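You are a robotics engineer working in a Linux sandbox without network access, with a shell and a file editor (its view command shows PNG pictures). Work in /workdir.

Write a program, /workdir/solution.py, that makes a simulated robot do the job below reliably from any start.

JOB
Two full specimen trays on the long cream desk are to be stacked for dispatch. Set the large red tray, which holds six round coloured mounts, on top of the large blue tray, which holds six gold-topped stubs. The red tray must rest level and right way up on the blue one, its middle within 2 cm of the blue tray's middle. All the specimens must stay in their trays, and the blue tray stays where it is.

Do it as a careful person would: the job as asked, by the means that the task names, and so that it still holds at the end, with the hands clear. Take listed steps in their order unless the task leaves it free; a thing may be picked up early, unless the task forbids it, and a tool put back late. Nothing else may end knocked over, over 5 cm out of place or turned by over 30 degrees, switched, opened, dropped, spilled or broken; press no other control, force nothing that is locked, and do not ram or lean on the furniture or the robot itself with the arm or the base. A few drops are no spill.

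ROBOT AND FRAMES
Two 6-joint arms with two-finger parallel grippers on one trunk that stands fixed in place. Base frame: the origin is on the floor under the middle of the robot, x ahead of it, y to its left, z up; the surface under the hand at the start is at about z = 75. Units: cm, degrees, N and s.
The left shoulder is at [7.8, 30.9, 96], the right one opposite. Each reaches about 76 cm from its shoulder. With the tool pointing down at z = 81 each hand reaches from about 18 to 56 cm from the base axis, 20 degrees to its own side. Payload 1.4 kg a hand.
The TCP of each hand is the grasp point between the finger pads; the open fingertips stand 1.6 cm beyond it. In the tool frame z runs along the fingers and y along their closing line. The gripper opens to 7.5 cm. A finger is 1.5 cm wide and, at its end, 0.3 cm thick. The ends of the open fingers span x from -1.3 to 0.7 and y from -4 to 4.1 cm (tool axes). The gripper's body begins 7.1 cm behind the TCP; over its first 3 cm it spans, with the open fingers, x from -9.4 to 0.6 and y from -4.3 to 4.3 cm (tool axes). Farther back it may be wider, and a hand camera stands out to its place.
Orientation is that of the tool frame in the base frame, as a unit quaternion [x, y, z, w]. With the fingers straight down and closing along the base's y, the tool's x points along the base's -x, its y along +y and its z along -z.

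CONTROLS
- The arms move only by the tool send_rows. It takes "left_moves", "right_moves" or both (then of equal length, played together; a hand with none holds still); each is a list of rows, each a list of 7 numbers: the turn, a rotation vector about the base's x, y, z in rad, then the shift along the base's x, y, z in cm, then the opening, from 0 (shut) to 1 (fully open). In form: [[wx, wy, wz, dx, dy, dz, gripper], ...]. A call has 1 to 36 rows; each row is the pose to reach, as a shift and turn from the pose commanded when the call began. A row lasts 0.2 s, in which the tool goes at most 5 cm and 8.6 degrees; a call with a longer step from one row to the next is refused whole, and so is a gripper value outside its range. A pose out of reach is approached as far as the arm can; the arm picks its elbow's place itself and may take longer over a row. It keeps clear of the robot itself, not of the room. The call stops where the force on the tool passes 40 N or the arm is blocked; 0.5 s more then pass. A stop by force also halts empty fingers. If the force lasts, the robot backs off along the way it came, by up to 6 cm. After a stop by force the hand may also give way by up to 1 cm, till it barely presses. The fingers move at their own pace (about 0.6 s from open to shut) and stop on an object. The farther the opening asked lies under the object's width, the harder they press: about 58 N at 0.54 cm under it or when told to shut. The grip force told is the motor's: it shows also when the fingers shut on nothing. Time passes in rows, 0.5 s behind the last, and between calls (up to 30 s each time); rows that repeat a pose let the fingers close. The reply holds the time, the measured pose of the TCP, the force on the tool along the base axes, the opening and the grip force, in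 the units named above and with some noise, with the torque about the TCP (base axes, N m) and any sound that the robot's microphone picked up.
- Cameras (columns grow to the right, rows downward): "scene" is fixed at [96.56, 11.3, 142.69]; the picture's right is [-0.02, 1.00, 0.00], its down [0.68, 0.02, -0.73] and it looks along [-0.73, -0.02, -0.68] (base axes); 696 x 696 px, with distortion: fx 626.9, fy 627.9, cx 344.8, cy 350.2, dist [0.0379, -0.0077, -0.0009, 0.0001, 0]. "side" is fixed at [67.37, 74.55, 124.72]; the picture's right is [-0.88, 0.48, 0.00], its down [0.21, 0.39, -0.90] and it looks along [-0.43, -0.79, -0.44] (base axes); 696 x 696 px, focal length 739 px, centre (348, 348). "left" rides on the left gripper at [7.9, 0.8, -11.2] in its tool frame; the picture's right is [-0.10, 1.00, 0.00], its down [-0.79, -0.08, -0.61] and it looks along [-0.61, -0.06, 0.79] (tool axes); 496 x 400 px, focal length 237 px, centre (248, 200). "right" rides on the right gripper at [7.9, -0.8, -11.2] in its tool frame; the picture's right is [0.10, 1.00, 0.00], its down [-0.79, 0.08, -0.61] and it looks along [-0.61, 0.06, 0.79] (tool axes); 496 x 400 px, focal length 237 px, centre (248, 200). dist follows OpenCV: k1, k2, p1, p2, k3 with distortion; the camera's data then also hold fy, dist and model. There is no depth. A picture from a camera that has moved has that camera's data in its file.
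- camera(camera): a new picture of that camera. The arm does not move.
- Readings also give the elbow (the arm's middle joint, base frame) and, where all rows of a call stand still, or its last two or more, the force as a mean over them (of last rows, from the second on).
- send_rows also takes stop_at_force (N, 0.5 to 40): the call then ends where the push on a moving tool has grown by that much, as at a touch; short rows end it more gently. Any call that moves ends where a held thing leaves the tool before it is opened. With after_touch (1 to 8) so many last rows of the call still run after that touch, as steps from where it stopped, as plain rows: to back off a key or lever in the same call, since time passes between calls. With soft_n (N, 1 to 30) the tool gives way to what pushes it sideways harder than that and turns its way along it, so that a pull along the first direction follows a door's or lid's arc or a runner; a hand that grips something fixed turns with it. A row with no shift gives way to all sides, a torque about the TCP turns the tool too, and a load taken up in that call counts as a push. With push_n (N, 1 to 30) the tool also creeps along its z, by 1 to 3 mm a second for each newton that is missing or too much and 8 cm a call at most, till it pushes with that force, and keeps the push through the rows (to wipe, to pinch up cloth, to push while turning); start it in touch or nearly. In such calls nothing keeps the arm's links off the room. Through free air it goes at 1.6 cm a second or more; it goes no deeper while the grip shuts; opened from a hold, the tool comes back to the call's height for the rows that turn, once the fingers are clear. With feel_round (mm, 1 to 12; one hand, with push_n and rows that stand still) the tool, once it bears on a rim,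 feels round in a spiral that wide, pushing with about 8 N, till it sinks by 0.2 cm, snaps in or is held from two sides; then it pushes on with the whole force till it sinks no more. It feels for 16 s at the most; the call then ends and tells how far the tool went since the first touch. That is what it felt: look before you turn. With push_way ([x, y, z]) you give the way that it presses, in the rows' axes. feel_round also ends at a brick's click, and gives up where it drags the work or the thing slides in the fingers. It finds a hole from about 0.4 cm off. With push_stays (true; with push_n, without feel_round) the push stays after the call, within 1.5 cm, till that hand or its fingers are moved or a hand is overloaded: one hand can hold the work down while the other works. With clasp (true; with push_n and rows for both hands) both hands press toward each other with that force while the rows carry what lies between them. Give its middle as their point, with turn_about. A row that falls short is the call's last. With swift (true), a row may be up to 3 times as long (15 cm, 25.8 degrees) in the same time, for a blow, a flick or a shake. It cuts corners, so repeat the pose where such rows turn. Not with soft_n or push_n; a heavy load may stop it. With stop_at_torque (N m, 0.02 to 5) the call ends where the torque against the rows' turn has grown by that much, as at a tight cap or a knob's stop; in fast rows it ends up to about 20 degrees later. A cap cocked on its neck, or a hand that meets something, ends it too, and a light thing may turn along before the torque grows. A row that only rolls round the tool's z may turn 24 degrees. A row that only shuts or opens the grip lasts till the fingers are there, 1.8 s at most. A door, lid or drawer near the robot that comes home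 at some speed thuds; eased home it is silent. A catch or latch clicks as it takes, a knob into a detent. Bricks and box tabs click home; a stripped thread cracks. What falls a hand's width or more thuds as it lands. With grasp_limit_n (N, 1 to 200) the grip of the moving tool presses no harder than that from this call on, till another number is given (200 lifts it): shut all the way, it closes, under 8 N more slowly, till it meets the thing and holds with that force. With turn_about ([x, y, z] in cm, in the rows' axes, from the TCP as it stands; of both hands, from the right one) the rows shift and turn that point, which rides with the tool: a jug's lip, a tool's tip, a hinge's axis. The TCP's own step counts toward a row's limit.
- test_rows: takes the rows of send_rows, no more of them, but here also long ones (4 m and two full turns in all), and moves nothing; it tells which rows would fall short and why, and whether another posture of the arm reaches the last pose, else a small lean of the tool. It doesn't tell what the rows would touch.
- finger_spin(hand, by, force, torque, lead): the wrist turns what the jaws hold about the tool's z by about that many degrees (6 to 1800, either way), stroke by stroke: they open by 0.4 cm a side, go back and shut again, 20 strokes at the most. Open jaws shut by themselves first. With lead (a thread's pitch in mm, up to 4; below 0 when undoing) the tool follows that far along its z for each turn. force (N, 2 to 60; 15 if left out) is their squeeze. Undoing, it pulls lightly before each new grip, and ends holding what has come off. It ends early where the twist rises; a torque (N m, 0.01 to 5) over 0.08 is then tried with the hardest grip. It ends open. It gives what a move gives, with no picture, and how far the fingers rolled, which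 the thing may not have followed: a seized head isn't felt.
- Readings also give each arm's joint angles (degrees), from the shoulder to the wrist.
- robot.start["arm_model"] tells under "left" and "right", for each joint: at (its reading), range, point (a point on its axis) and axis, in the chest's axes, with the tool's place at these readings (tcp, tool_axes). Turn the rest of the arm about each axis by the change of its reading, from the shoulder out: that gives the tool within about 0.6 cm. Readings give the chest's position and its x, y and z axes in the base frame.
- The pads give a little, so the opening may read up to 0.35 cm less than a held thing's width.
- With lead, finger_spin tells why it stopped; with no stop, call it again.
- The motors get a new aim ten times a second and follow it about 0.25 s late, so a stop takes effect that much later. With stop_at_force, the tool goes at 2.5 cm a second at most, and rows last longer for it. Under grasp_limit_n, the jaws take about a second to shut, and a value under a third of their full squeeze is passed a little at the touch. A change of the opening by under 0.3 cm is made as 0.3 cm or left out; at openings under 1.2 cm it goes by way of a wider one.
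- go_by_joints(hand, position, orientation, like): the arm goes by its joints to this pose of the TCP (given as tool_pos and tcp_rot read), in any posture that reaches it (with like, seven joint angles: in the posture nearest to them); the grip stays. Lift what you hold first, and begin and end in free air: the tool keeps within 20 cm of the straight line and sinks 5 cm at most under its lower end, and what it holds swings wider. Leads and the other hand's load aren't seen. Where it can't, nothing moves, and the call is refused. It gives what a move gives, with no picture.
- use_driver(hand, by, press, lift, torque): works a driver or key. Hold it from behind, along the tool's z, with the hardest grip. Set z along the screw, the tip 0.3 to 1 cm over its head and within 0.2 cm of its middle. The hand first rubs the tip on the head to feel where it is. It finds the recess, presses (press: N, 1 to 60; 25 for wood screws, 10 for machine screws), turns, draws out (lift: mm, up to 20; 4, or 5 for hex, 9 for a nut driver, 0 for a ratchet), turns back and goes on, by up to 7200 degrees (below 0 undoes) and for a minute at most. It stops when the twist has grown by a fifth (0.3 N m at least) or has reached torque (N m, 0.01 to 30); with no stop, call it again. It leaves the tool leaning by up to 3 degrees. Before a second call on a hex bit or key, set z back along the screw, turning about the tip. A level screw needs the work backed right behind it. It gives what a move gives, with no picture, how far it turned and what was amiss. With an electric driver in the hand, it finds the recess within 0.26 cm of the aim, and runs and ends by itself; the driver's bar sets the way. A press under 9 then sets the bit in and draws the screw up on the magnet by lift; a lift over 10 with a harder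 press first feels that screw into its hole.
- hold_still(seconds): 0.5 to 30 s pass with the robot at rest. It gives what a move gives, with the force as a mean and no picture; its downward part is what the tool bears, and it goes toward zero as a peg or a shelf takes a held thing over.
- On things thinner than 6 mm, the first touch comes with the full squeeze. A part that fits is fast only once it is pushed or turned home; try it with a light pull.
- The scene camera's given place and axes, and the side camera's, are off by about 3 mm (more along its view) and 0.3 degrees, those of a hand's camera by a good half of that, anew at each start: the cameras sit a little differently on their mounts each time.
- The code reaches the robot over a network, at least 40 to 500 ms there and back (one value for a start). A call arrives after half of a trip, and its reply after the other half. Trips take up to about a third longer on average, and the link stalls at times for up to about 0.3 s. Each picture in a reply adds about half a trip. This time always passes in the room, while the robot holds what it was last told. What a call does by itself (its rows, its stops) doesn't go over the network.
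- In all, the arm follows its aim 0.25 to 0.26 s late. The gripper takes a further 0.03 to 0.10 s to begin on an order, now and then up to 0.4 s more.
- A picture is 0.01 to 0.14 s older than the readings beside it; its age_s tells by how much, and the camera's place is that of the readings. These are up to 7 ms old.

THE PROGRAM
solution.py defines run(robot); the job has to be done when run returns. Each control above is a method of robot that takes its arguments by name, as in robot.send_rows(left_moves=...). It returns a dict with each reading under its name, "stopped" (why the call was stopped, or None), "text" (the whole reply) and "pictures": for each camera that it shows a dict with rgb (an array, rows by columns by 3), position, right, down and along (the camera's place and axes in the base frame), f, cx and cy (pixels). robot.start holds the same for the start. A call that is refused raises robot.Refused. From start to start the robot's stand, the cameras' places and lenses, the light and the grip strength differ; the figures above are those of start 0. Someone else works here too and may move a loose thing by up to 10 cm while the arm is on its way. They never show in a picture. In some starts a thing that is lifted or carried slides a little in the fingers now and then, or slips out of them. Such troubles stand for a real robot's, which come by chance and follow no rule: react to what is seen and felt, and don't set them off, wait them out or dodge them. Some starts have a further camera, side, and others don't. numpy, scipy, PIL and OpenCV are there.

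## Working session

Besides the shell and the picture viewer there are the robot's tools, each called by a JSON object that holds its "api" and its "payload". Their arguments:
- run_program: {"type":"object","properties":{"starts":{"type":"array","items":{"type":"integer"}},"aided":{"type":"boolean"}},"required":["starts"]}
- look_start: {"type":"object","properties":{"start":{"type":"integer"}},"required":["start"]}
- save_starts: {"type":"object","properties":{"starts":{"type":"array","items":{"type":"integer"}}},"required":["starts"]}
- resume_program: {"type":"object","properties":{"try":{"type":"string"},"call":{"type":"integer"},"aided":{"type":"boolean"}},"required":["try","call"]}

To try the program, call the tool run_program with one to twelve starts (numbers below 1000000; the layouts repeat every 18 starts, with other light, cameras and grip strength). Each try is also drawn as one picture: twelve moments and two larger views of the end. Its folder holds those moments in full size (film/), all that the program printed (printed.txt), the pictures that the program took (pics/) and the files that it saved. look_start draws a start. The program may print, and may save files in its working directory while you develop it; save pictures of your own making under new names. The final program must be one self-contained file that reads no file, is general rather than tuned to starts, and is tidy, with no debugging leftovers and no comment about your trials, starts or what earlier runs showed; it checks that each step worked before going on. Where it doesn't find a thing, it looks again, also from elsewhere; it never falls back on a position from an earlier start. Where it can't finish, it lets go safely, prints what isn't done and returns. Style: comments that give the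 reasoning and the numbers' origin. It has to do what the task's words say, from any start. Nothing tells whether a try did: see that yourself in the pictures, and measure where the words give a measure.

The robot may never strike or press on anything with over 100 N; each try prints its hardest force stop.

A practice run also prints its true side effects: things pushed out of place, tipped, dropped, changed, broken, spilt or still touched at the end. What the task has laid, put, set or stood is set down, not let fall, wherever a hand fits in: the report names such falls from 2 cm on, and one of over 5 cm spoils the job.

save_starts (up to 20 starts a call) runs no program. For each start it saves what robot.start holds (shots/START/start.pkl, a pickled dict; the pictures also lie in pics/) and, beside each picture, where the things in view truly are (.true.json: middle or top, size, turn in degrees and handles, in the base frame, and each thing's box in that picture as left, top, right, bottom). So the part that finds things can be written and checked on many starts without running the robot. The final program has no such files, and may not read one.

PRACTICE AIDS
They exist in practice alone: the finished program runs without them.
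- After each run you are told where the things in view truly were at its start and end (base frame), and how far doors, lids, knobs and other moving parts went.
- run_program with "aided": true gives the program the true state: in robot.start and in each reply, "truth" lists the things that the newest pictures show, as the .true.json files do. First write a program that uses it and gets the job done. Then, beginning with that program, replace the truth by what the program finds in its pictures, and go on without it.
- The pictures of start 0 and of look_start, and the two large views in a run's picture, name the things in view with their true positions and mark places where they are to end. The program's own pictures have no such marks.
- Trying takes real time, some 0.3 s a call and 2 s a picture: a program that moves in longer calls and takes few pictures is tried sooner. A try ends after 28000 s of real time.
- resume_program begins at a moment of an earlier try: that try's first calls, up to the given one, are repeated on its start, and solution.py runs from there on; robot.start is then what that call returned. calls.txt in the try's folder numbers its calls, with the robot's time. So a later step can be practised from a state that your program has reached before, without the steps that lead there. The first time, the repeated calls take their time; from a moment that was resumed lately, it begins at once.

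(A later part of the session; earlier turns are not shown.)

{"api": "run_program", "payload": {"starts": [100,101,102,103,104,105,106,107,108,109,110,111]}}

```text
start 100: the program ran to its end; ended at 70 s after 95 calls; force stops 0; side effects: none; picture: runs/012_start100/film.png
truly, at the start (base frame, cm): spare tray middle [58.0, 12.7, 76.1], turned -135.0 degrees; spare tray middle [34.6, -10.6, 76.1], turned -135.0 degrees; silicon specimen stub middle [32.9, -15.9, 76.0], turned -135.0 degrees; silicon specimen stub middle [36.4, -12.4, 76.0], turned -135.0 degrees; pollen specimen stub middle [29.3, -12.4, 75.9], turned -135.0 degrees; pollen specimen stub middle [32.9, -8.8, 75.9], turned -135.0 degrees; silicon specimen stub middle [40.0, -8.8, 76.0], turned -135.0 degrees; pollen specimen stub middle [36.4, -5.3, 75.9], turned -135.0 degrees; magnetised broken bolt middle [42.1, -30.1, 76.4], turned -135.0 degrees; magnetised worn gear middle [47.4, -26.2, 75.7], turned -115.0 degrees; three-well stub holder middle [55.2, -19.8, 75.8], turned -135.0 degrees; polished steel mount middle [47.4, -36.1, 75.9], turned -135.0 degrees; impact test piece middle [53.0, -31.8, 75.5], turned -120.0 degrees; paint brush middle [38.8, -40.4, 75.4], turned -131.0 degrees; single stub holder middle [64.0, -26.5, 75.8], turned -135.0 degrees; polished brass mount middle [56.2, 7.4, 76.3], turned -135.0 degrees
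truly, at the end (base frame, cm): spare tray middle [34.6, -10.7, 78.3], turned -135.0 degrees; spare tray middle [34.6, -10.6, 76.1], turned -135.0 degrees; polished brass mount middle [32.7, -15.9, 78.5], turned -136.0 degrees; magnetised broken bolt middle [42.1, -30.1, 76.4], turned -135.0 degrees; polished steel mount middle [29.2, -12.3, 78.5], turned -135.0 degrees; polished steel mount middle [36.2, -12.3, 78.5], turned -135.0 degrees; paint brush middle [38.8, -40.4, 75.4], turned -131.0 degrees; magnetised worn gear middle [47.4, -26.2, 75.7], turned -115.0 degrees; polished brass mount middle [32.7, -8.8, 78.5], turned -135.0 degrees; polished steel mount middle [47.4, -36.1, 75.9], turned -135.0 degrees; lab beaker middle [26.2, -48.8, 79.7], turned -135.0 degrees; polished copper mount middle [39.8, -8.8, 78.5], turned -136.0 degrees; polished steel mount middle [36.3, -5.3, 78.5], turned -134.0 degrees; impact test piece middle [53.0, -31.8, 75.5], turned -120.0 degrees; ethanol bottle cap middle [36.1, -57.3, 87.2], turned -135.0 degrees; three-well stub holder middle [55.2, -19.8, 75.8], turned -135.0 degrees
Done: the red tray rests on the blue one, 0.08 cm off its middle and level to 0.4 degrees.

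start 101: the program ran to its end; ended at 57 s after 89 calls; force stops 0; side effects: none; picture: runs/012_start101/film.png
truly, at the start (base frame, cm): spare tray middle [54.4, 16.3, 76.1], turned -135.0 degrees; spare tray middle [31.1, -7.1, 76.1], turned -135.0 degrees; silicon specimen stub middle [29.3, -12.4, 76.0], turned -135.0 degrees; silicon specimen stub middle [32.9, -8.8, 76.0], turned -135.0 degrees; pollen specimen stub middle [25.8, -8.8, 75.9], turned -135.0 degrees; pollen specimen stub middle [29.3, -5.3, 75.9], turned -135.0 degrees; silicon specimen stub middle [36.4, -5.3, 76.0], turned -135.0 degrees; pollen specimen stub middle [32.9, -1.8, 75.9], turned -135.0 degrees; polished steel mount middle [49.1, 14.5, 76.3], turned -135.0 degrees; magnetised broken bolt middle [38.5, -26.5, 76.4], turned -135.0 degrees; magnetised worn gear middle [43.8, -22.6, 75.7], turned -115.0 degrees; polished brass mount middle [52.7, 18.0, 76.3], turned -135.0 degrees; polished brass mount middle [52.7, 11.0, 76.3], turned -135.0 degrees; three-well stub holder middle [51.6, -16.3, 75.8], turned -135.0 degrees; polished steel mount middle [56.2, 21.6, 76.3], turned -135.0 degrees; polished steel mount middle [56.2, 14.5, 76.3], turned -135.0 degrees
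truly, at the end (base frame, cm): spare tray middle [31.1, -7.0, 78.3], turned -135.0 degrees; spare tray middle [31.1, -7.1, 76.1], turned -135.0 degrees; polished brass mount middle [29.4, -12.4, 78.5], turned -135.0 degrees; magnetised broken bolt middle [38.5, -26.5, 76.4], turned -135.0 degrees; polished steel mount middle [25.8, -8.8, 78.5], turned -135.0 degrees; polished steel mount middle [32.9, -8.9, 78.5], turned -135.0 degrees; paint brush middle [35.3, -36.9, 75.4], turned -131.0 degrees; polished brass mount middle [29.4, -5.4, 78.5], turned -135.0 degrees; magnetised worn gear middle [43.8, -22.6, 75.7], turned -115.0 degrees; lab beaker middle [22.6, -45.3, 79.7], turned -135.0 degrees; polished steel mount middle [43.8, -32.5, 75.9], turned -135.0 degrees; polished copper mount middle [36.5, -5.4, 78.5], turned -135.0 degrees; polished steel mount middle [32.9, -1.8, 78.5], turned -135.0 degrees; ethanol bottle cap middle [32.5, -53.7, 87.2], turned -135.0 degrees; impact test piece middle [49.5, -28.3, 75.5], turned -120.0 degrees; three-well stub holder middle [51.6, -16.3, 75.8], turned -135.0 degrees
Done: the red tray rests on the blue one, 0.06 cm off its middle and level to 0.2 degrees.

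start 102: the program ran to its end; ended at 93 s after 89 calls; force stops 0; side effects: none; picture: runs/012_start102/film.png
truly, at the start (base frame, cm): spare tray middle [58.0, 12.7, 76.1], turned -135.0 degrees; spare tray middle [34.6, -10.6, 76.1], turned -135.0 degrees; silicon specimen stub middle [32.9, -15.9, 76.0], turned -135.0 degrees; silicon specimen stub middle [36.4, -12.4, 76.0], turned -135.0 degrees; pollen specimen stub middle [29.3, -12.4, 75.9], turned -135.0 degrees; pollen specimen stub middle [32.9, -8.8, 75.9], turned -135.0 degrees; silicon specimen stub middle [40.0, -8.8, 76.0], turned -135.0 degrees; pollen specimen stub middle [36.4, -5.3, 75.9], turned -135.0 degrees; magnetised broken bolt middle [42.1, -30.1, 76.4], turned -135.0 degrees; magnetised worn gear middle [47.4, -26.2, 75.7], turned -115.0 degrees; polished steel mount middle [52.7, 11.0, 76.3], turned -135.0 degrees; three-well stub holder middle [55.2, -19.8, 75.8], turned -135.0 degrees; polished brass mount middle [56.2, 14.5, 76.3], turned -135.0 degrees; polished steel mount middle [47.4, -36.1, 75.9], turned -135.0 degrees; paint brush middle [38.8, -40.4, 75.4], turned -131.0 degrees; impact test piece middle [53.0, -31.8, 75.5], turned -120.0 degrees
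truly, at the end (base frame, cm): spare tray middle [34.6, -10.7, 78.3], turned -135.0 degrees; spare tray middle [34.7, -10.6, 76.1], turned -135.0 degrees; polished brass mount middle [32.7, -16.0, 78.5], turned -136.0 degrees; magnetised broken bolt middle [42.1, -30.1, 76.4], turned -135.0 degrees; polished steel mount middle [29.2, -12.5, 78.5], turned -135.0 degrees; paint brush middle [38.8, -40.4, 75.4], turned -131.0 degrees; polished steel mount middle [36.3, -12.5, 78.5], turned -135.0 degrees; lab beaker middle [26.2, -48.8, 79.7], turned -135.0 degrees; magnetised worn gear middle [47.4, -26.2, 75.7], turned -115.0 degrees; polished brass mount middle [32.8, -8.9, 78.5], turned -135.0 degrees; polished steel mount middle [47.4, -36.1, 75.9], turned -135.0 degrees; polished copper mount middle [39.9, -9.0, 78.5], turned -135.0 degrees; polished steel mount middle [36.3, -5.4, 78.5], turned -135.0 degrees; ethanol bottle cap middle [36.1, -57.3, 87.2], turned -135.0 degrees; impact test piece middle [53.0, -31.8, 75.5], turned -120.0 degrees; pen middle [6.7, -35.7, 75.5], turned -55.0 degrees
Done: the red tray rests on the blue one, 0.15 cm off its middle and level to 0.2 degrees.

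start 103: the program ran to its end; ended at 100 s after 94 calls; force stops 0; side effects: none; picture: runs/012_start103/film.png
truly, at the start (base frame, cm): spare tray middle [54.4, 16.3, 76.1], turned -135.0 degrees; spare tray middle [31.1, -7.1, 76.1], turned -135.0 degrees; silicon specimen stub middle [32.9, -8.8, 76.0], turned -135.0 degrees; pollen specimen stub middle [29.3, -5.3, 75.9], turned -135.0 degrees; silicon specimen stub middle [36.4, -5.3, 76.0], turned -135.0 degrees; silicon specimen stub middle [29.3, -12.4, 76.0], turned -135.0 degrees; pollen specimen stub middle [32.9, -1.8, 75.9], turned -135.0 degrees; pollen specimen stub middle [25.8, -8.8, 75.9], turned -135.0 degrees; magnetised worn gear middle [43.8, -22.6, 75.7], turned -115.0 degrees; magnetised broken bolt middle [38.5, -26.5, 76.4], turned -135.0 degrees; three-well stub holder middle [51.6, -16.3, 75.8], turned -135.0 degrees; polished steel mount middle [49.1, 14.5, 76.3], turned -135.0 degrees; impact test piece middle [49.5, -28.3, 75.5], turned -120.0 degrees; polished steel mount middle [43.8, -32.5, 75.9], turned -135.0 degrees; polished brass mount middle [52.7, 11.0, 76.3], turned -135.0 degrees; polished brass mount middle [52.7, 18.0, 76.3], turned -135.0 degrees
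truly, at the end (base frame, cm): spare tray middle [31.1, -6.9, 78.3], turned -135.0 degrees; spare tray middle [31.1, -7.1, 76.1], turned -135.0 degrees; polished brass mount middle [29.3, -12.2, 78.5], turned -135.0 degrees; magnetised broken bolt middle [38.5, -26.5, 76.4], turned -135.0 degrees; polished steel mount middle [25.8, -8.7, 78.5], turned -135.0 degrees; polished steel mount middle [32.8, -8.7, 78.5], turned -135.0 degrees; paint brush middle [35.2, -36.9, 75.4], turned -131.0 degrees; polished brass mount middle [29.3, -5.1, 78.5], turned -135.0 degrees; magnetised worn gear middle [43.8, -22.6, 75.7], turned -115.0 degrees; polished steel mount middle [43.8, -32.5, 75.9], turned -135.0 degrees; lab beaker middle [22.6, -45.3, 79.7], turned -135.0 degrees; polished copper mount middle [36.4, -5.1, 78.5], turned -135.0 degrees; polished steel mount middle [32.9, -1.6, 78.5], turned -135.0 degrees; impact test piece middle [49.5, -28.3, 75.5], turned -120.0 degrees; ethanol bottle cap middle [32.5, -53.7, 87.2], turned -135.0 degrees; three-well stub holder middle [51.6, -16.3, 75.8], turned -135.0 degrees
Done: the red tray rests on the blue one, 0.15 cm off its middle and level to 0.0 degrees.

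start 104: the program ran to its end; ended at 95 s after 109 calls; force stops 0; side effects: none; picture: runs/012_start104/film.png
truly, at the start (base frame, cm): spare tray middle [58.0, 12.7, 76.1], turned -135.0 degrees; spare tray middle [34.7, -10.6, 76.1], turned -135.0 degrees; pollen specimen stub middle [29.3, -12.4, 75.9], turned -135.0 degrees; silicon specimen stub middle [32.9, -15.9, 76.0], turned -135.0 degrees; pollen specimen stub middle [32.9, -8.8, 75.9], turned -135.0 degrees; silicon specimen stub middle [36.4, -12.4, 76.0], turned -135.0 degrees; pollen specimen stub middle [36.4, -5.3, 75.9], turned -135.0 degrees; silicon specimen stub middle [40.0, -8.8, 76.0], turned -135.0 degrees; polished steel mount middle [52.7, 11.0, 76.3], turned -135.0 degrees; magnetised broken bolt middle [42.1, -30.0, 76.4], turned -135.0 degrees; magnetised worn gear middle [47.4, -26.2, 75.7], turned -115.0 degrees; polished brass mount middle [56.2, 14.5, 76.3], turned -135.0 degrees; polished brass mount middle [56.2, 7.4, 76.3], turned -135.0 degrees; three-well stub holder middle [55.2, -19.8, 75.8], turned -135.0 degrees; polished steel mount middle [59.7, 11.0, 76.3], turned -135.0 degrees; polished steel mount middle [59.7, 18.0, 76.3], turned -135.0 degrees
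truly, at the end (base frame, cm): spare tray middle [34.8, -10.5, 78.3], turned -135.0 degrees; spare tray middle [34.6, -10.6, 76.1], turned -135.0 degrees; polished brass mount middle [32.9, -15.6, 78.5], turned -135.0 degrees; magnetised broken bolt middle [42.1, -30.0, 76.4], turned -135.0 degrees; polished steel mount middle [29.4, -12.1, 78.5], turned -135.0 degrees; polished steel mount middle [36.4, -12.1, 78.5], turned -135.0 degrees; paint brush middle [38.8, -40.4, 75.4], turned -131.0 degrees; magnetised worn gear middle [47.4, -26.2, 75.7], turned -115.0 degrees; polished brass mount middle [32.9, -8.6, 78.5], turned -134.0 degrees; polished steel mount middle [47.4, -36.1, 75.9], turned -135.0 degrees; lab beaker middle [26.2, -48.8, 79.7], turned -135.0 degrees; polished copper mount middle [40.0, -8.6, 78.5], turned -134.0 degrees; polished steel mount middle [36.4, -5.0, 78.5], turned -135.0 degrees; impact test piece middle [53.0, -31.8, 75.5], turned -120.0 degrees; ethanol bottle cap middle [36.1, -57.3, 87.2], turned -135.0 degrees; three-well stub holder middle [55.2, -19.8, 75.8], turned -135.0 degrees
Done: the red tray rests on the blue one, 0.11 cm off its middle and level to 0.1 degrees.

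start 105: the program ran to its end; ended at 123 s after 95 calls; force stops 0; side effects: none; picture: runs/012_start105/film.png
truly, at the start (base frame, cm): spare tray middle [54.4, 16.3, 76.1], turned -135.0 degrees; spare tray middle [31.1, -7.1, 76.1], turned -135.0 degrees; silicon specimen stub middle [32.9, -8.8, 76.0], turned -135.0 degrees; silicon specimen stub middle [29.3, -12.4, 76.0], turned -135.0 degrees; pollen specimen stub middle [29.3, -5.3, 75.9], turned -135.0 degrees; pollen specimen stub middle [25.8, -8.8, 75.9], turned -135.0 degrees; silicon specimen stub middle [36.4, -5.3, 76.0], turned -135.0 degrees; pollen specimen stub middle [32.9, -1.8, 75.9], turned -135.0 degrees; magnetised broken bolt middle [38.5, -26.5, 76.4], turned -135.0 degrees; magnetised worn gear middle [43.8, -22.6, 75.7], turned -115.0 degrees; three-well stub holder middle [51.6, -16.3, 75.8], turned -135.0 degrees; polished steel mount middle [43.8, -32.5, 75.9], turned -135.0 degrees; impact test piece middle [49.5, -28.3, 75.5], turned -120.0 degrees; paint brush middle [35.3, -36.9, 75.4], turned -131.0 degrees; polished brass mount middle [52.7, 11.0, 76.3], turned -135.0 degrees; polished steel mount middle [49.1, 14.5, 76.3], turned -135.0 degrees
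truly, at the end (base frame, cm): spare tray middle [30.7, -6.9, 78.3], turned -134.0 degrees; spare tray middle [31.1, -7.1, 76.1], turned -135.0 degrees; polished brass mount middle [29.1, -12.3, 78.5], turned -134.0 degrees; magnetised broken bolt middle [38.5, -26.5, 76.4], turned -135.0 degrees; polished steel mount middle [25.5, -8.8, 78.5], turned -134.0 degrees; polished steel mount middle [32.5, -8.6, 78.5], turned -135.0 degrees; paint brush middle [35.3, -36.9, 75.4], turned -131.0 degrees; polished brass mount middle [29.0, -5.2, 78.5], turned -135.0 degrees; magnetised worn gear middle [43.8, -22.6, 75.7], turned -115.0 degrees; lab beaker middle [22.6, -45.3, 79.7], turned -135.0 degrees; polished steel mount middle [43.8, -32.5, 75.9], turned -135.0 degrees; polished copper mount middle [36.0, -5.1, 78.5], turned -133.0 degrees; polished steel mount middle [32.5, -1.7, 78.5], turned -134.0 degrees; impact test piece middle [49.5, -28.3, 75.5], turned -120.0 degrees; ethanol bottle cap middle [32.5, -53.7, 87.2], turned -135.0 degrees; three-well stub holder middle [51.6, -16.3, 75.8], turned -135.0 degrees
Done: the red tray rests on the blue one, 0.40 cm off its middle and level to 0.3 degrees.

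start 106: the program ran to its end; ended at 61 s after 99 calls; force stops 0; side effects: none; picture: runs/012_start106/film.png
truly, at the start (base frame, cm): spare tray middle [58.0, 12.7, 76.1], turned -135.0 degrees; spare tray middle [34.6, -10.6, 76.1], turned -135.0 degrees; pollen specimen stub middle [32.9, -8.8, 75.9], turned -135.0 degrees; pollen specimen stub middle [29.3, -12.4, 75.9], turned -135.0 degrees; silicon specimen stub middle [36.4, -12.4, 76.0], turned -135.0 degrees; silicon specimen stub middle [32.9, -15.9, 76.0], turned -135.0 degrees; pollen specimen stub middle [36.4, -5.3, 75.9], turned -135.0 degrees; silicon specimen stub middle [40.0, -8.8, 76.0], turned -135.0 degrees; magnetised broken bolt middle [42.1, -30.1, 76.4], turned -135.0 degrees; magnetised worn gear middle [47.4, -26.2, 75.7], turned -115.0 degrees; three-well stub holder middle [55.2, -19.8, 75.8], turned -135.0 degrees; polished steel mount middle [52.7, 11.0, 76.3], turned -135.0 degrees; polished brass mount middle [56.2, 14.5, 76.3], turned -135.0 degrees; polished steel mount middle [47.4, -36.1, 75.9], turned -135.0 degrees; polished brass mount middle [56.2, 7.4, 76.3], turned -135.0 degrees; paint brush middle [38.8, -40.4, 75.4], turned -131.0 degrees
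truly, at the end (base frame, cm): spare tray middle [34.6, -10.7, 78.3], turned -135.0 degrees; spare tray middle [34.6, -10.6, 76.1], turned -135.0 degrees; polished brass mount middle [32.7, -15.9, 78.5], turned -136.0 degrees; magnetised broken bolt middle [42.1, -30.1, 76.4], turned -135.0 degrees; polished steel mount middle [29.2, -12.4, 78.5], turned -135.0 degrees; polished steel mount middle [36.3, -12.4, 78.5], turned -135.0 degrees; paint brush middle [38.8, -40.4, 75.4], turned -131.0 degrees; polished brass mount middle [32.8, -8.9, 78.5], turned -135.0 degrees; magnetised worn gear middle [47.4, -26.2, 75.7], turned -115.0 degrees; polished steel mount middle [47.4, -36.1, 75.9], turned -135.0 degrees; polished copper mount middle [39.8, -8.8, 78.5], turned -135.0 degrees; lab beaker middle [26.2, -48.8, 79.7], turned -135.0 degrees; polished steel mount middle [36.3, -5.3, 78.5], turned -135.0 degrees; impact test piece middle [53.0, -31.8, 75.5], turned -120.0 degrees; ethanol bottle cap middle [36.1, -57.3, 87.2], turned -135.0 degrees; three-well stub holder middle [55.2, -19.8, 75.8], turned -135.0 degrees
Done: the red tray rests on the blue one, 0.08 cm off its middle and level to 0.0 degrees.

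start 107: the program ran to its end; ended at 53 s after 89 calls; force stops 0; side effects: none; picture: runs/012_start107/film.png
truly, at the start (base frame, cm): spare tray middle [54.4, 16.3, 76.1], turned -135.0 degrees; spare tray middle [31.1, -7.1, 76.1], turned -135.0 degrees; silicon specimen stub middle [32.9, -8.8, 76.0], turned -135.0 degrees; silicon specimen stub middle [29.3, -12.4, 76.0], turned -135.0 degrees; pollen specimen stub middle [29.3, -5.3, 75.9], turned -135.0 degrees; pollen specimen stub middle [25.8, -8.8, 75.9], turned -135.0 degrees; silicon specimen stub middle [36.4, -5.3, 76.0], turned -135.0 degrees; pollen specimen stub middle [32.9, -1.8, 75.9], turned -135.0 degrees; polished steel mount middle [49.1, 14.5, 76.3], turned -135.0 degrees; polished brass mount middle [52.7, 18.0, 76.3], turned -135.0 degrees; magnetised broken bolt middle [38.5, -26.5, 76.4], turned -135.0 degrees; magnetised worn gear middle [43.8, -22.6, 75.7], turned -115.0 degrees; polished brass mount middle [52.7, 11.0, 76.3], turned -135.0 degrees; polished steel mount middle [56.2, 21.6, 76.3], turned -135.0 degrees; polished steel mount middle [56.2, 14.5, 76.3], turned -135.0 degrees; three-well stub holder middle [51.6, -16.3, 75.8], turned -135.0 degrees
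truly, at the end (base frame, cm): spare tray middle [31.0, -7.1, 78.3], turned -135.0 degrees; spare tray middle [31.1, -7.1, 76.1], turned -135.0 degrees; polished brass mount middle [29.2, -12.4, 78.5], turned -135.0 degrees; magnetised broken bolt middle [38.5, -26.5, 76.4], turned -135.0 degrees; polished steel mount middle [25.7, -8.9, 78.5], turned -136.0 degrees; polished steel mount middle [32.7, -8.9, 78.5], turned -135.0 degrees; paint brush middle [35.2, -36.9, 75.4], turned -131.0 degrees; polished brass mount middle [29.2, -5.3, 78.5], turned -135.0 degrees; magnetised worn gear middle [43.8, -22.6, 75.7], turned -115.0 degrees; lab beaker middle [22.6, -45.3, 79.7], turned -135.0 degrees; polished steel mount middle [43.8, -32.5, 75.9], turned -135.0 degrees; polished copper mount middle [36.3, -5.3, 78.5], turned -135.0 degrees; polished steel mount middle [32.7, -1.8, 78.5], turned -135.0 degrees; impact test piece middle [49.5, -28.3, 75.5], turned -120.0 degrees; ethanol bottle cap middle [32.5, -53.7, 87.2], turned -135.0 degrees; three-well stub holder middle [51.6, -16.3, 75.8], turned -135.0 degrees
Done: the red tray rests on the blue one, 0.11 cm off its middle and level to 0.3 degrees.

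start 108: the program ran to its end; ended at 57 s after 90 calls; force stops 0; side effects: none; picture: runs/012_start108/film.png
truly, at the start (base frame, cm): spare tray middle [58.0, 5.7, 76.1], turned -135.0 degrees; spare tray middle [34.7, -17.7, 76.1], turned -135.0 degrees; pollen specimen stub middle [29.3, -19.4, 75.9], turned -135.0 degrees; pollen specimen stub middle [32.9, -15.9, 75.9], turned -135.0 degrees; silicon specimen stub middle [32.9, -23.0, 76.0], turned -135.0 degrees; silicon specimen stub middle [36.4, -19.4, 76.0], turned -135.0 degrees; pollen specimen stub middle [36.4, -12.4, 75.9], turned -135.0 degrees; silicon specimen stub middle [40.0, -15.9, 76.0], turned -135.0 degrees; magnetised broken bolt middle [42.1, -37.1, 76.4], turned -135.0 degrees; magnetised worn gear middle [47.4, -33.2, 75.7], turned -115.0 degrees; three-well stub holder middle [55.2, -26.9, 75.8], turned -135.0 degrees; polished steel mount middle [52.7, 3.9, 76.3], turned -135.0 degrees; polished brass mount middle [56.2, 0.4, 76.3], turned -135.0 degrees; paint brush middle [38.8, -47.5, 75.4], turned -131.0 degrees; polished steel mount middle [47.4, -43.1, 75.9], turned -135.0 degrees; impact test piece middle [53.0, -38.9, 75.5], turned -120.0 degrees
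truly, at the end (base frame, cm): spare tray middle [34.6, -17.7, 78.3], turned -135.0 degrees; spare tray middle [34.7, -17.7, 76.1], turned -135.0 degrees; polished brass mount middle [32.9, -23.1, 78.5], turned -135.0 degrees; magnetised broken bolt middle [42.1, -37.1, 76.4], turned -135.0 degrees; polished steel mount middle [29.4, -19.5, 78.5], turned -135.0 degrees; polished steel mount middle [36.4, -19.5, 78.5], turned -135.0 degrees; paint brush middle [38.8, -47.5, 75.4], turned -131.0 degrees; polished brass mount middle [32.9, -16.0, 78.5], turned -135.0 degrees; magnetised worn gear middle [47.4, -33.2, 75.7], turned -115.0 degrees; lab beaker middle [26.2, -55.9, 79.7], turned -135.0 degrees; polished steel mount middle [47.4, -43.1, 75.9], turned -135.0 degrees; polished copper mount middle [40.0, -16.0, 78.5], turned -135.0 degrees; polished steel mount middle [36.4, -12.4, 78.5], turned -135.0 degrees; ethanol bottle cap middle [36.1, -64.3, 87.2], turned -135.0 degrees; pen middle [6.7, -42.8, 75.5], turned -55.0 degrees; three-well stub holder middle [55.2, -26.9, 75.8], turned -135.0 degrees
Done: the red tray rests on the blue one, 0.04 cm off its middle and level to 0.2 degrees.

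start 109: the program ran to its end; ended at 95 s after 122 calls; force stops 0; side effects: none; picture: runs/012_start109/film.png
truly, at the start (base frame, cm): spare tray middle [58.0, 12.7, 76.1], turned -135.0 degrees; spare tray middle [34.7, -10.6, 76.1], turned -135.0 degrees; pollen specimen stub middle [29.3, -12.4, 75.9], turned -135.0 degrees; silicon specimen stub middle [32.9, -15.9, 76.0], turned -135.0 degrees; pollen specimen stub middle [32.9, -8.8, 75.9], turned -135.0 degrees; silicon specimen stub middle [36.4, -12.4, 76.0], turned -135.0 degrees; pollen specimen stub middle [36.4, -5.3, 75.9], turned -135.0 degrees; silicon specimen stub middle [40.0, -8.8, 76.0], turned -135.0 degrees; polished steel mount middle [52.7, 11.0, 76.3], turned -135.0 degrees; polished brass mount middle [56.2, 14.5, 76.3], turned -135.0 degrees; polished brass mount middle [56.2, 7.4, 76.3], turned -135.0 degrees; polished steel mount middle [59.7, 18.0, 76.3], turned -135.0 degrees; magnetised broken bolt middle [42.1, -30.0, 76.4], turned -135.0 degrees; polished steel mount middle [59.7, 11.0, 76.3], turned -135.0 degrees; magnetised worn gear middle [47.4, -26.2, 75.7], turned -115.0 degrees; polished copper mount middle [63.3, 14.5, 76.3], turned -135.0 degrees
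truly, at the end (base frame, cm): spare tray middle [34.6, -10.6, 78.3], turned -135.0 degrees; spare tray middle [34.6, -10.6, 76.1], turned -135.0 degrees; polished brass mount middle [32.9, -16.0, 78.5], turned -135.0 degrees; magnetised broken bolt middle [42.1, -30.0, 76.4], turned -135.0 degrees; polished steel mount middle [29.3, -12.4, 78.5], turned -135.0 degrees; polished steel mount middle [36.4, -12.5, 78.5], turned -135.0 degrees; paint brush middle [38.8, -40.4, 75.4], turned -131.0 degrees; polished brass mount middle [32.8, -8.9, 78.5], turned -135.0 degrees; magnetised worn gear middle [47.4, -26.2, 75.7], turned -115.0 degrees; polished copper mount middle [39.9, -8.9, 78.5], turned -136.0 degrees; polished steel mount middle [47.4, -36.1, 75.9], turned -135.0 degrees; lab beaker middle [26.2, -48.8, 79.7], turned -135.0 degrees; polished steel mount middle [36.3, -5.3, 78.5], turned -135.0 degrees; impact test piece middle [53.0, -31.8, 75.5], turned -120.0 degrees; ethanol bottle cap middle [36.1, -57.3, 87.2], turned -135.0 degrees; three-well stub holder middle [55.2, -19.8, 75.8], turned -135.0 degrees
Beginning again, as the red tray has slipped out of the fingers.
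Done: the red tray rests on the blue one, 0.04 cm off its middle and level to 0.2 degrees.

start 110: the program ran to its end; ended at 76 s after 85 calls; force stops 0; side effects: none; picture: runs/012_start110/film.png
truly, at the start (base frame, cm): spare tray middle [54.4, 16.3, 76.1], turned -135.0 degrees; spare tray middle [31.1, -7.1, 76.1], turned -135.0 degrees; silicon specimen stub middle [32.9, -8.8, 76.0], turned -135.0 degrees; silicon specimen stub middle [29.3, -12.4, 76.0], turned -135.0 degrees; pollen specimen stub middle [29.3, -5.3, 75.9], turned -135.0 degrees; pollen specimen stub middle [25.8, -8.8, 75.9], turned -135.0 degrees; silicon specimen stub middle [36.4, -5.3, 76.0], turned -135.0 degrees; pollen specimen stub middle [32.9, -1.8, 75.9], turned -135.0 degrees; magnetised broken bolt middle [38.5, -26.5, 76.4], turned -135.0 degrees; magnetised worn gear middle [43.8, -22.6, 75.7], turned -115.0 degrees; three-well stub holder middle [51.6, -16.3, 75.8], turned -135.0 degrees; polished steel mount middle [43.8, -32.5, 75.9], turned -135.0 degrees; impact test piece middle [49.5, -28.3, 75.5], turned -120.0 degrees; paint brush middle [35.2, -36.9, 75.4], turned -131.0 degrees; polished brass mount middle [52.7, 11.0, 76.3], turned -135.0 degrees; polished steel mount middle [49.1, 14.5, 76.3], turned -135.0 degrees
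truly, at the end (base frame, cm): spare tray middle [31.0, -7.1, 78.3], turned -135.0 degrees; spare tray middle [31.1, -7.1, 76.1], turned -135.0 degrees; polished brass mount middle [29.4, -12.5, 78.5], turned -135.0 degrees; magnetised broken bolt middle [38.5, -26.5, 76.4], turned -135.0 degrees; polished steel mount middle [25.8, -9.0, 78.5], turned -135.0 degrees; polished steel mount middle [32.9, -9.0, 78.5], turned -135.0 degrees; paint brush middle [35.2, -36.9, 75.4], turned -131.0 degrees; polished brass mount middle [29.4, -5.4, 78.5], turned -135.0 degrees; magnetised worn gear middle [43.8, -22.6, 75.7], turned -115.0 degrees; lab beaker middle [22.6, -45.3, 79.7], turned -135.0 degrees; polished steel mount middle [43.8, -32.5, 75.9], turned -135.0 degrees; polished copper mount middle [36.4, -5.4, 78.5], turned -136.0 degrees; polished steel mount middle [32.9, -1.9, 78.5], turned -135.0 degrees; ethanol bottle cap middle [32.5, -53.7, 87.2], turned -135.0 degrees; impact test piece middle [49.5, -28.3, 75.5], turned -120.0 degrees; three-well stub holder middle [51.6, -16.3, 75.8], turned -135.0 degrees
Done: the red tray rests on the blue one, 0.11 cm off its middle and level to 0.1 degrees.

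start 111: the program ran to its end; ended at 58 s after 95 calls; force stops 0; side effects: none; picture: runs/012_start111/film.png
truly, at the start (base frame, cm): spare tray middle [58.0, 5.7, 76.1], turned -135.0 degrees; spare tray middle [34.6, -17.7, 76.1], turned -135.0 degrees; silicon specimen stub middle [36.4, -19.4, 76.0], turned -135.0 degrees; pollen specimen stub middle [32.9, -15.9, 75.9], turned -135.0 degrees; silicon specimen stub middle [32.9, -23.0, 76.0], turned -135.0 degrees; silicon specimen stub middle [40.0, -15.9, 76.0], turned -135.0 degrees; pollen specimen stub middle [29.3, -19.4, 75.9], turned -135.0 degrees; pollen specimen stub middle [36.4, -12.4, 75.9], turned -135.0 degrees; magnetised worn gear middle [47.4, -33.2, 75.7], turned -115.0 degrees; magnetised broken bolt middle [42.1, -37.1, 76.4], turned -135.0 degrees; three-well stub holder middle [55.2, -26.9, 75.8], turned -135.0 degrees; impact test piece middle [53.0, -38.9, 75.5], turned -120.0 degrees; polished steel mount middle [47.4, -43.1, 75.9], turned -135.0 degrees; polished brass mount middle [56.2, 0.4, 76.3], turned -135.0 degrees; polished steel mount middle [52.7, 3.9, 76.3], turned -135.0 degrees; paint brush middle [38.8, -47.5, 75.4], turned -131.0 degrees
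truly, at the end (base frame, cm): spare tray middle [34.5, -17.7, 78.3], turned -135.0 degrees; spare tray middle [34.6, -17.7, 76.1], turned -135.0 degrees; polished brass mount middle [32.8, -23.0, 78.5], turned -135.0 degrees; magnetised broken bolt middle [42.1, -37.1, 76.4], turned -135.0 degrees; polished steel mount middle [29.3, -19.5, 78.5], turned -135.0 degrees; polished steel mount middle [36.3, -19.5, 78.5], turned -135.0 degrees; paint brush middle [38.8, -47.5, 75.4], turned -131.0 degrees; polished brass mount middle [32.8, -16.0, 78.5], turned -135.0 degrees; magnetised worn gear middle [47.4, -33.2, 75.7], turned -115.0 degrees; polished copper mount middle [39.9, -16.0, 78.5], turned -135.0 degrees; polished steel mount middle [47.4, -43.1, 75.9], turned -135.0 degrees; lab beaker middle [26.2, -55.9, 79.7], turned -135.0 degrees; polished steel mount middle [36.3, -12.4, 78.5], turned -135.0 degrees; impact test piece middle [53.0, -38.9, 75.5], turned -120.0 degrees; ethanol bottle cap middle [36.1, -64.3, 87.2], turned -135.0 degrees; three-well stub holder middle [55.2, -26.9, 75.8], turned -135.0 degrees
Done: the red tray rests on the blue one, 0.10 cm off its middle and level to 0.3 degrees.
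```

View /workdir/runs/012_start109/film.png

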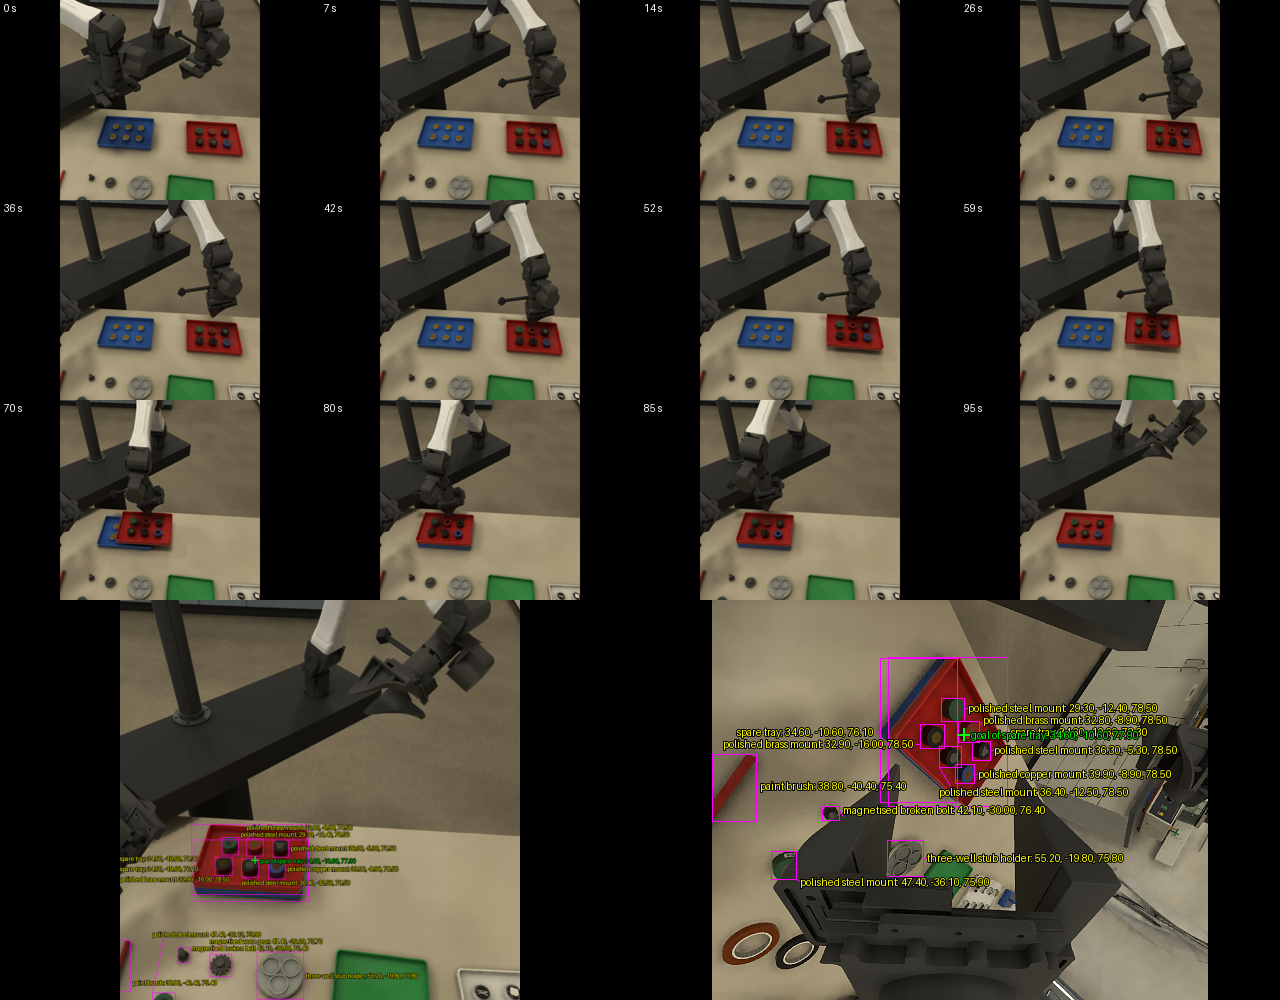

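View /workdir/runs/012_start105/film.png

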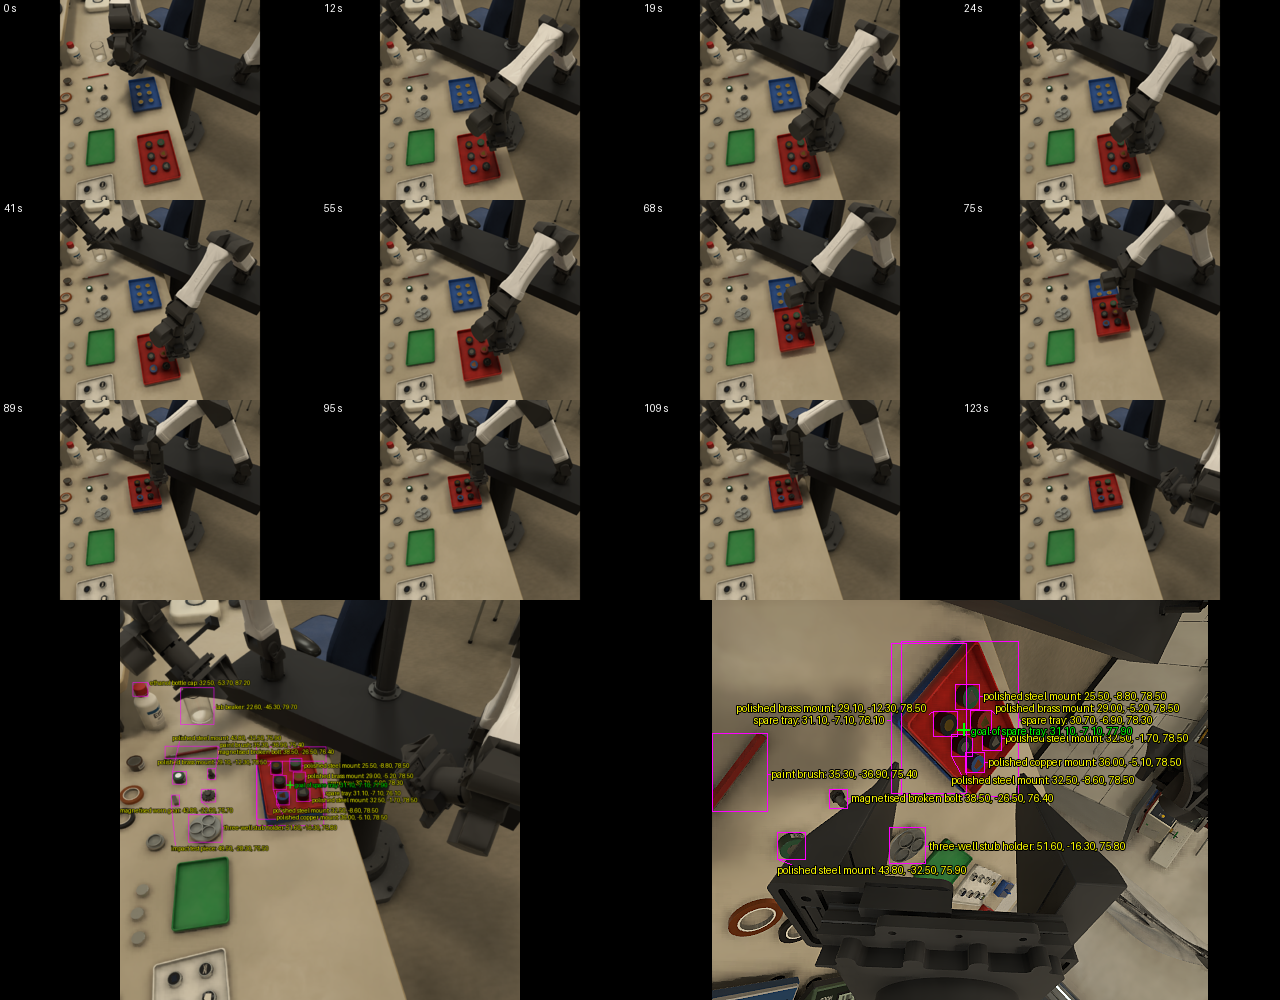

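```bash
cd /workdir && ls runs/012_start109 runs/012_start109/film && cat runs/012_start109/printed.txt && cut -c1-150 runs/012_start109/calls.txt | grep -v camera | head -50
```

```text
runs/012_start109:
calls.txt
film
film.png
pics
printed.txt
solution.py

runs/012_start109/film:
00_0s.png
01_7s.png
02_14s.png
03_26s.png
04_36s.png
05_42s.png
06_52s.png
07_59s.png
08_70s.png
09_80s.png
10_85s.png
11_95s.png
Beginning again, as the red tray has slipped out of the fingers.
Done: the red tray rests on the blue one, 0.04 cm off its middle and level to 0.2 degrees.
5 4.4 s send_rows
6 7.3 s send_rows
11 10.7 s send_rows
16 13.7 s send_rows
21 16.4 s send_rows
26 19.7 s send_rows
31 23.0 s send_rows
32 25.9 s send_rows
33 27.6 s send_rows
34 29.7 s send_rows
39 32.5 s send_rows
44 36.3 s send_rows
49 39.2 s send_rows
54 42.0 s send_rows
59 45.1 s send_rows
64 48.3 s send_rows
65 51.5 s send_rows
70 54.2 s send_rows
75 58.4 s send_rows
80 61.4 s send_rows
85 65.4 s send_rows
90 69.7 s send_rows
95 73.8 s send_rows
100 76.6 s send_rows
105 79.6 s send_rows
110 82.6 s send_rows
111 85.3 s send_rows
116 89.0 s send_rows
117 91.2 s send_rows
118 93.8 s send_rows
```

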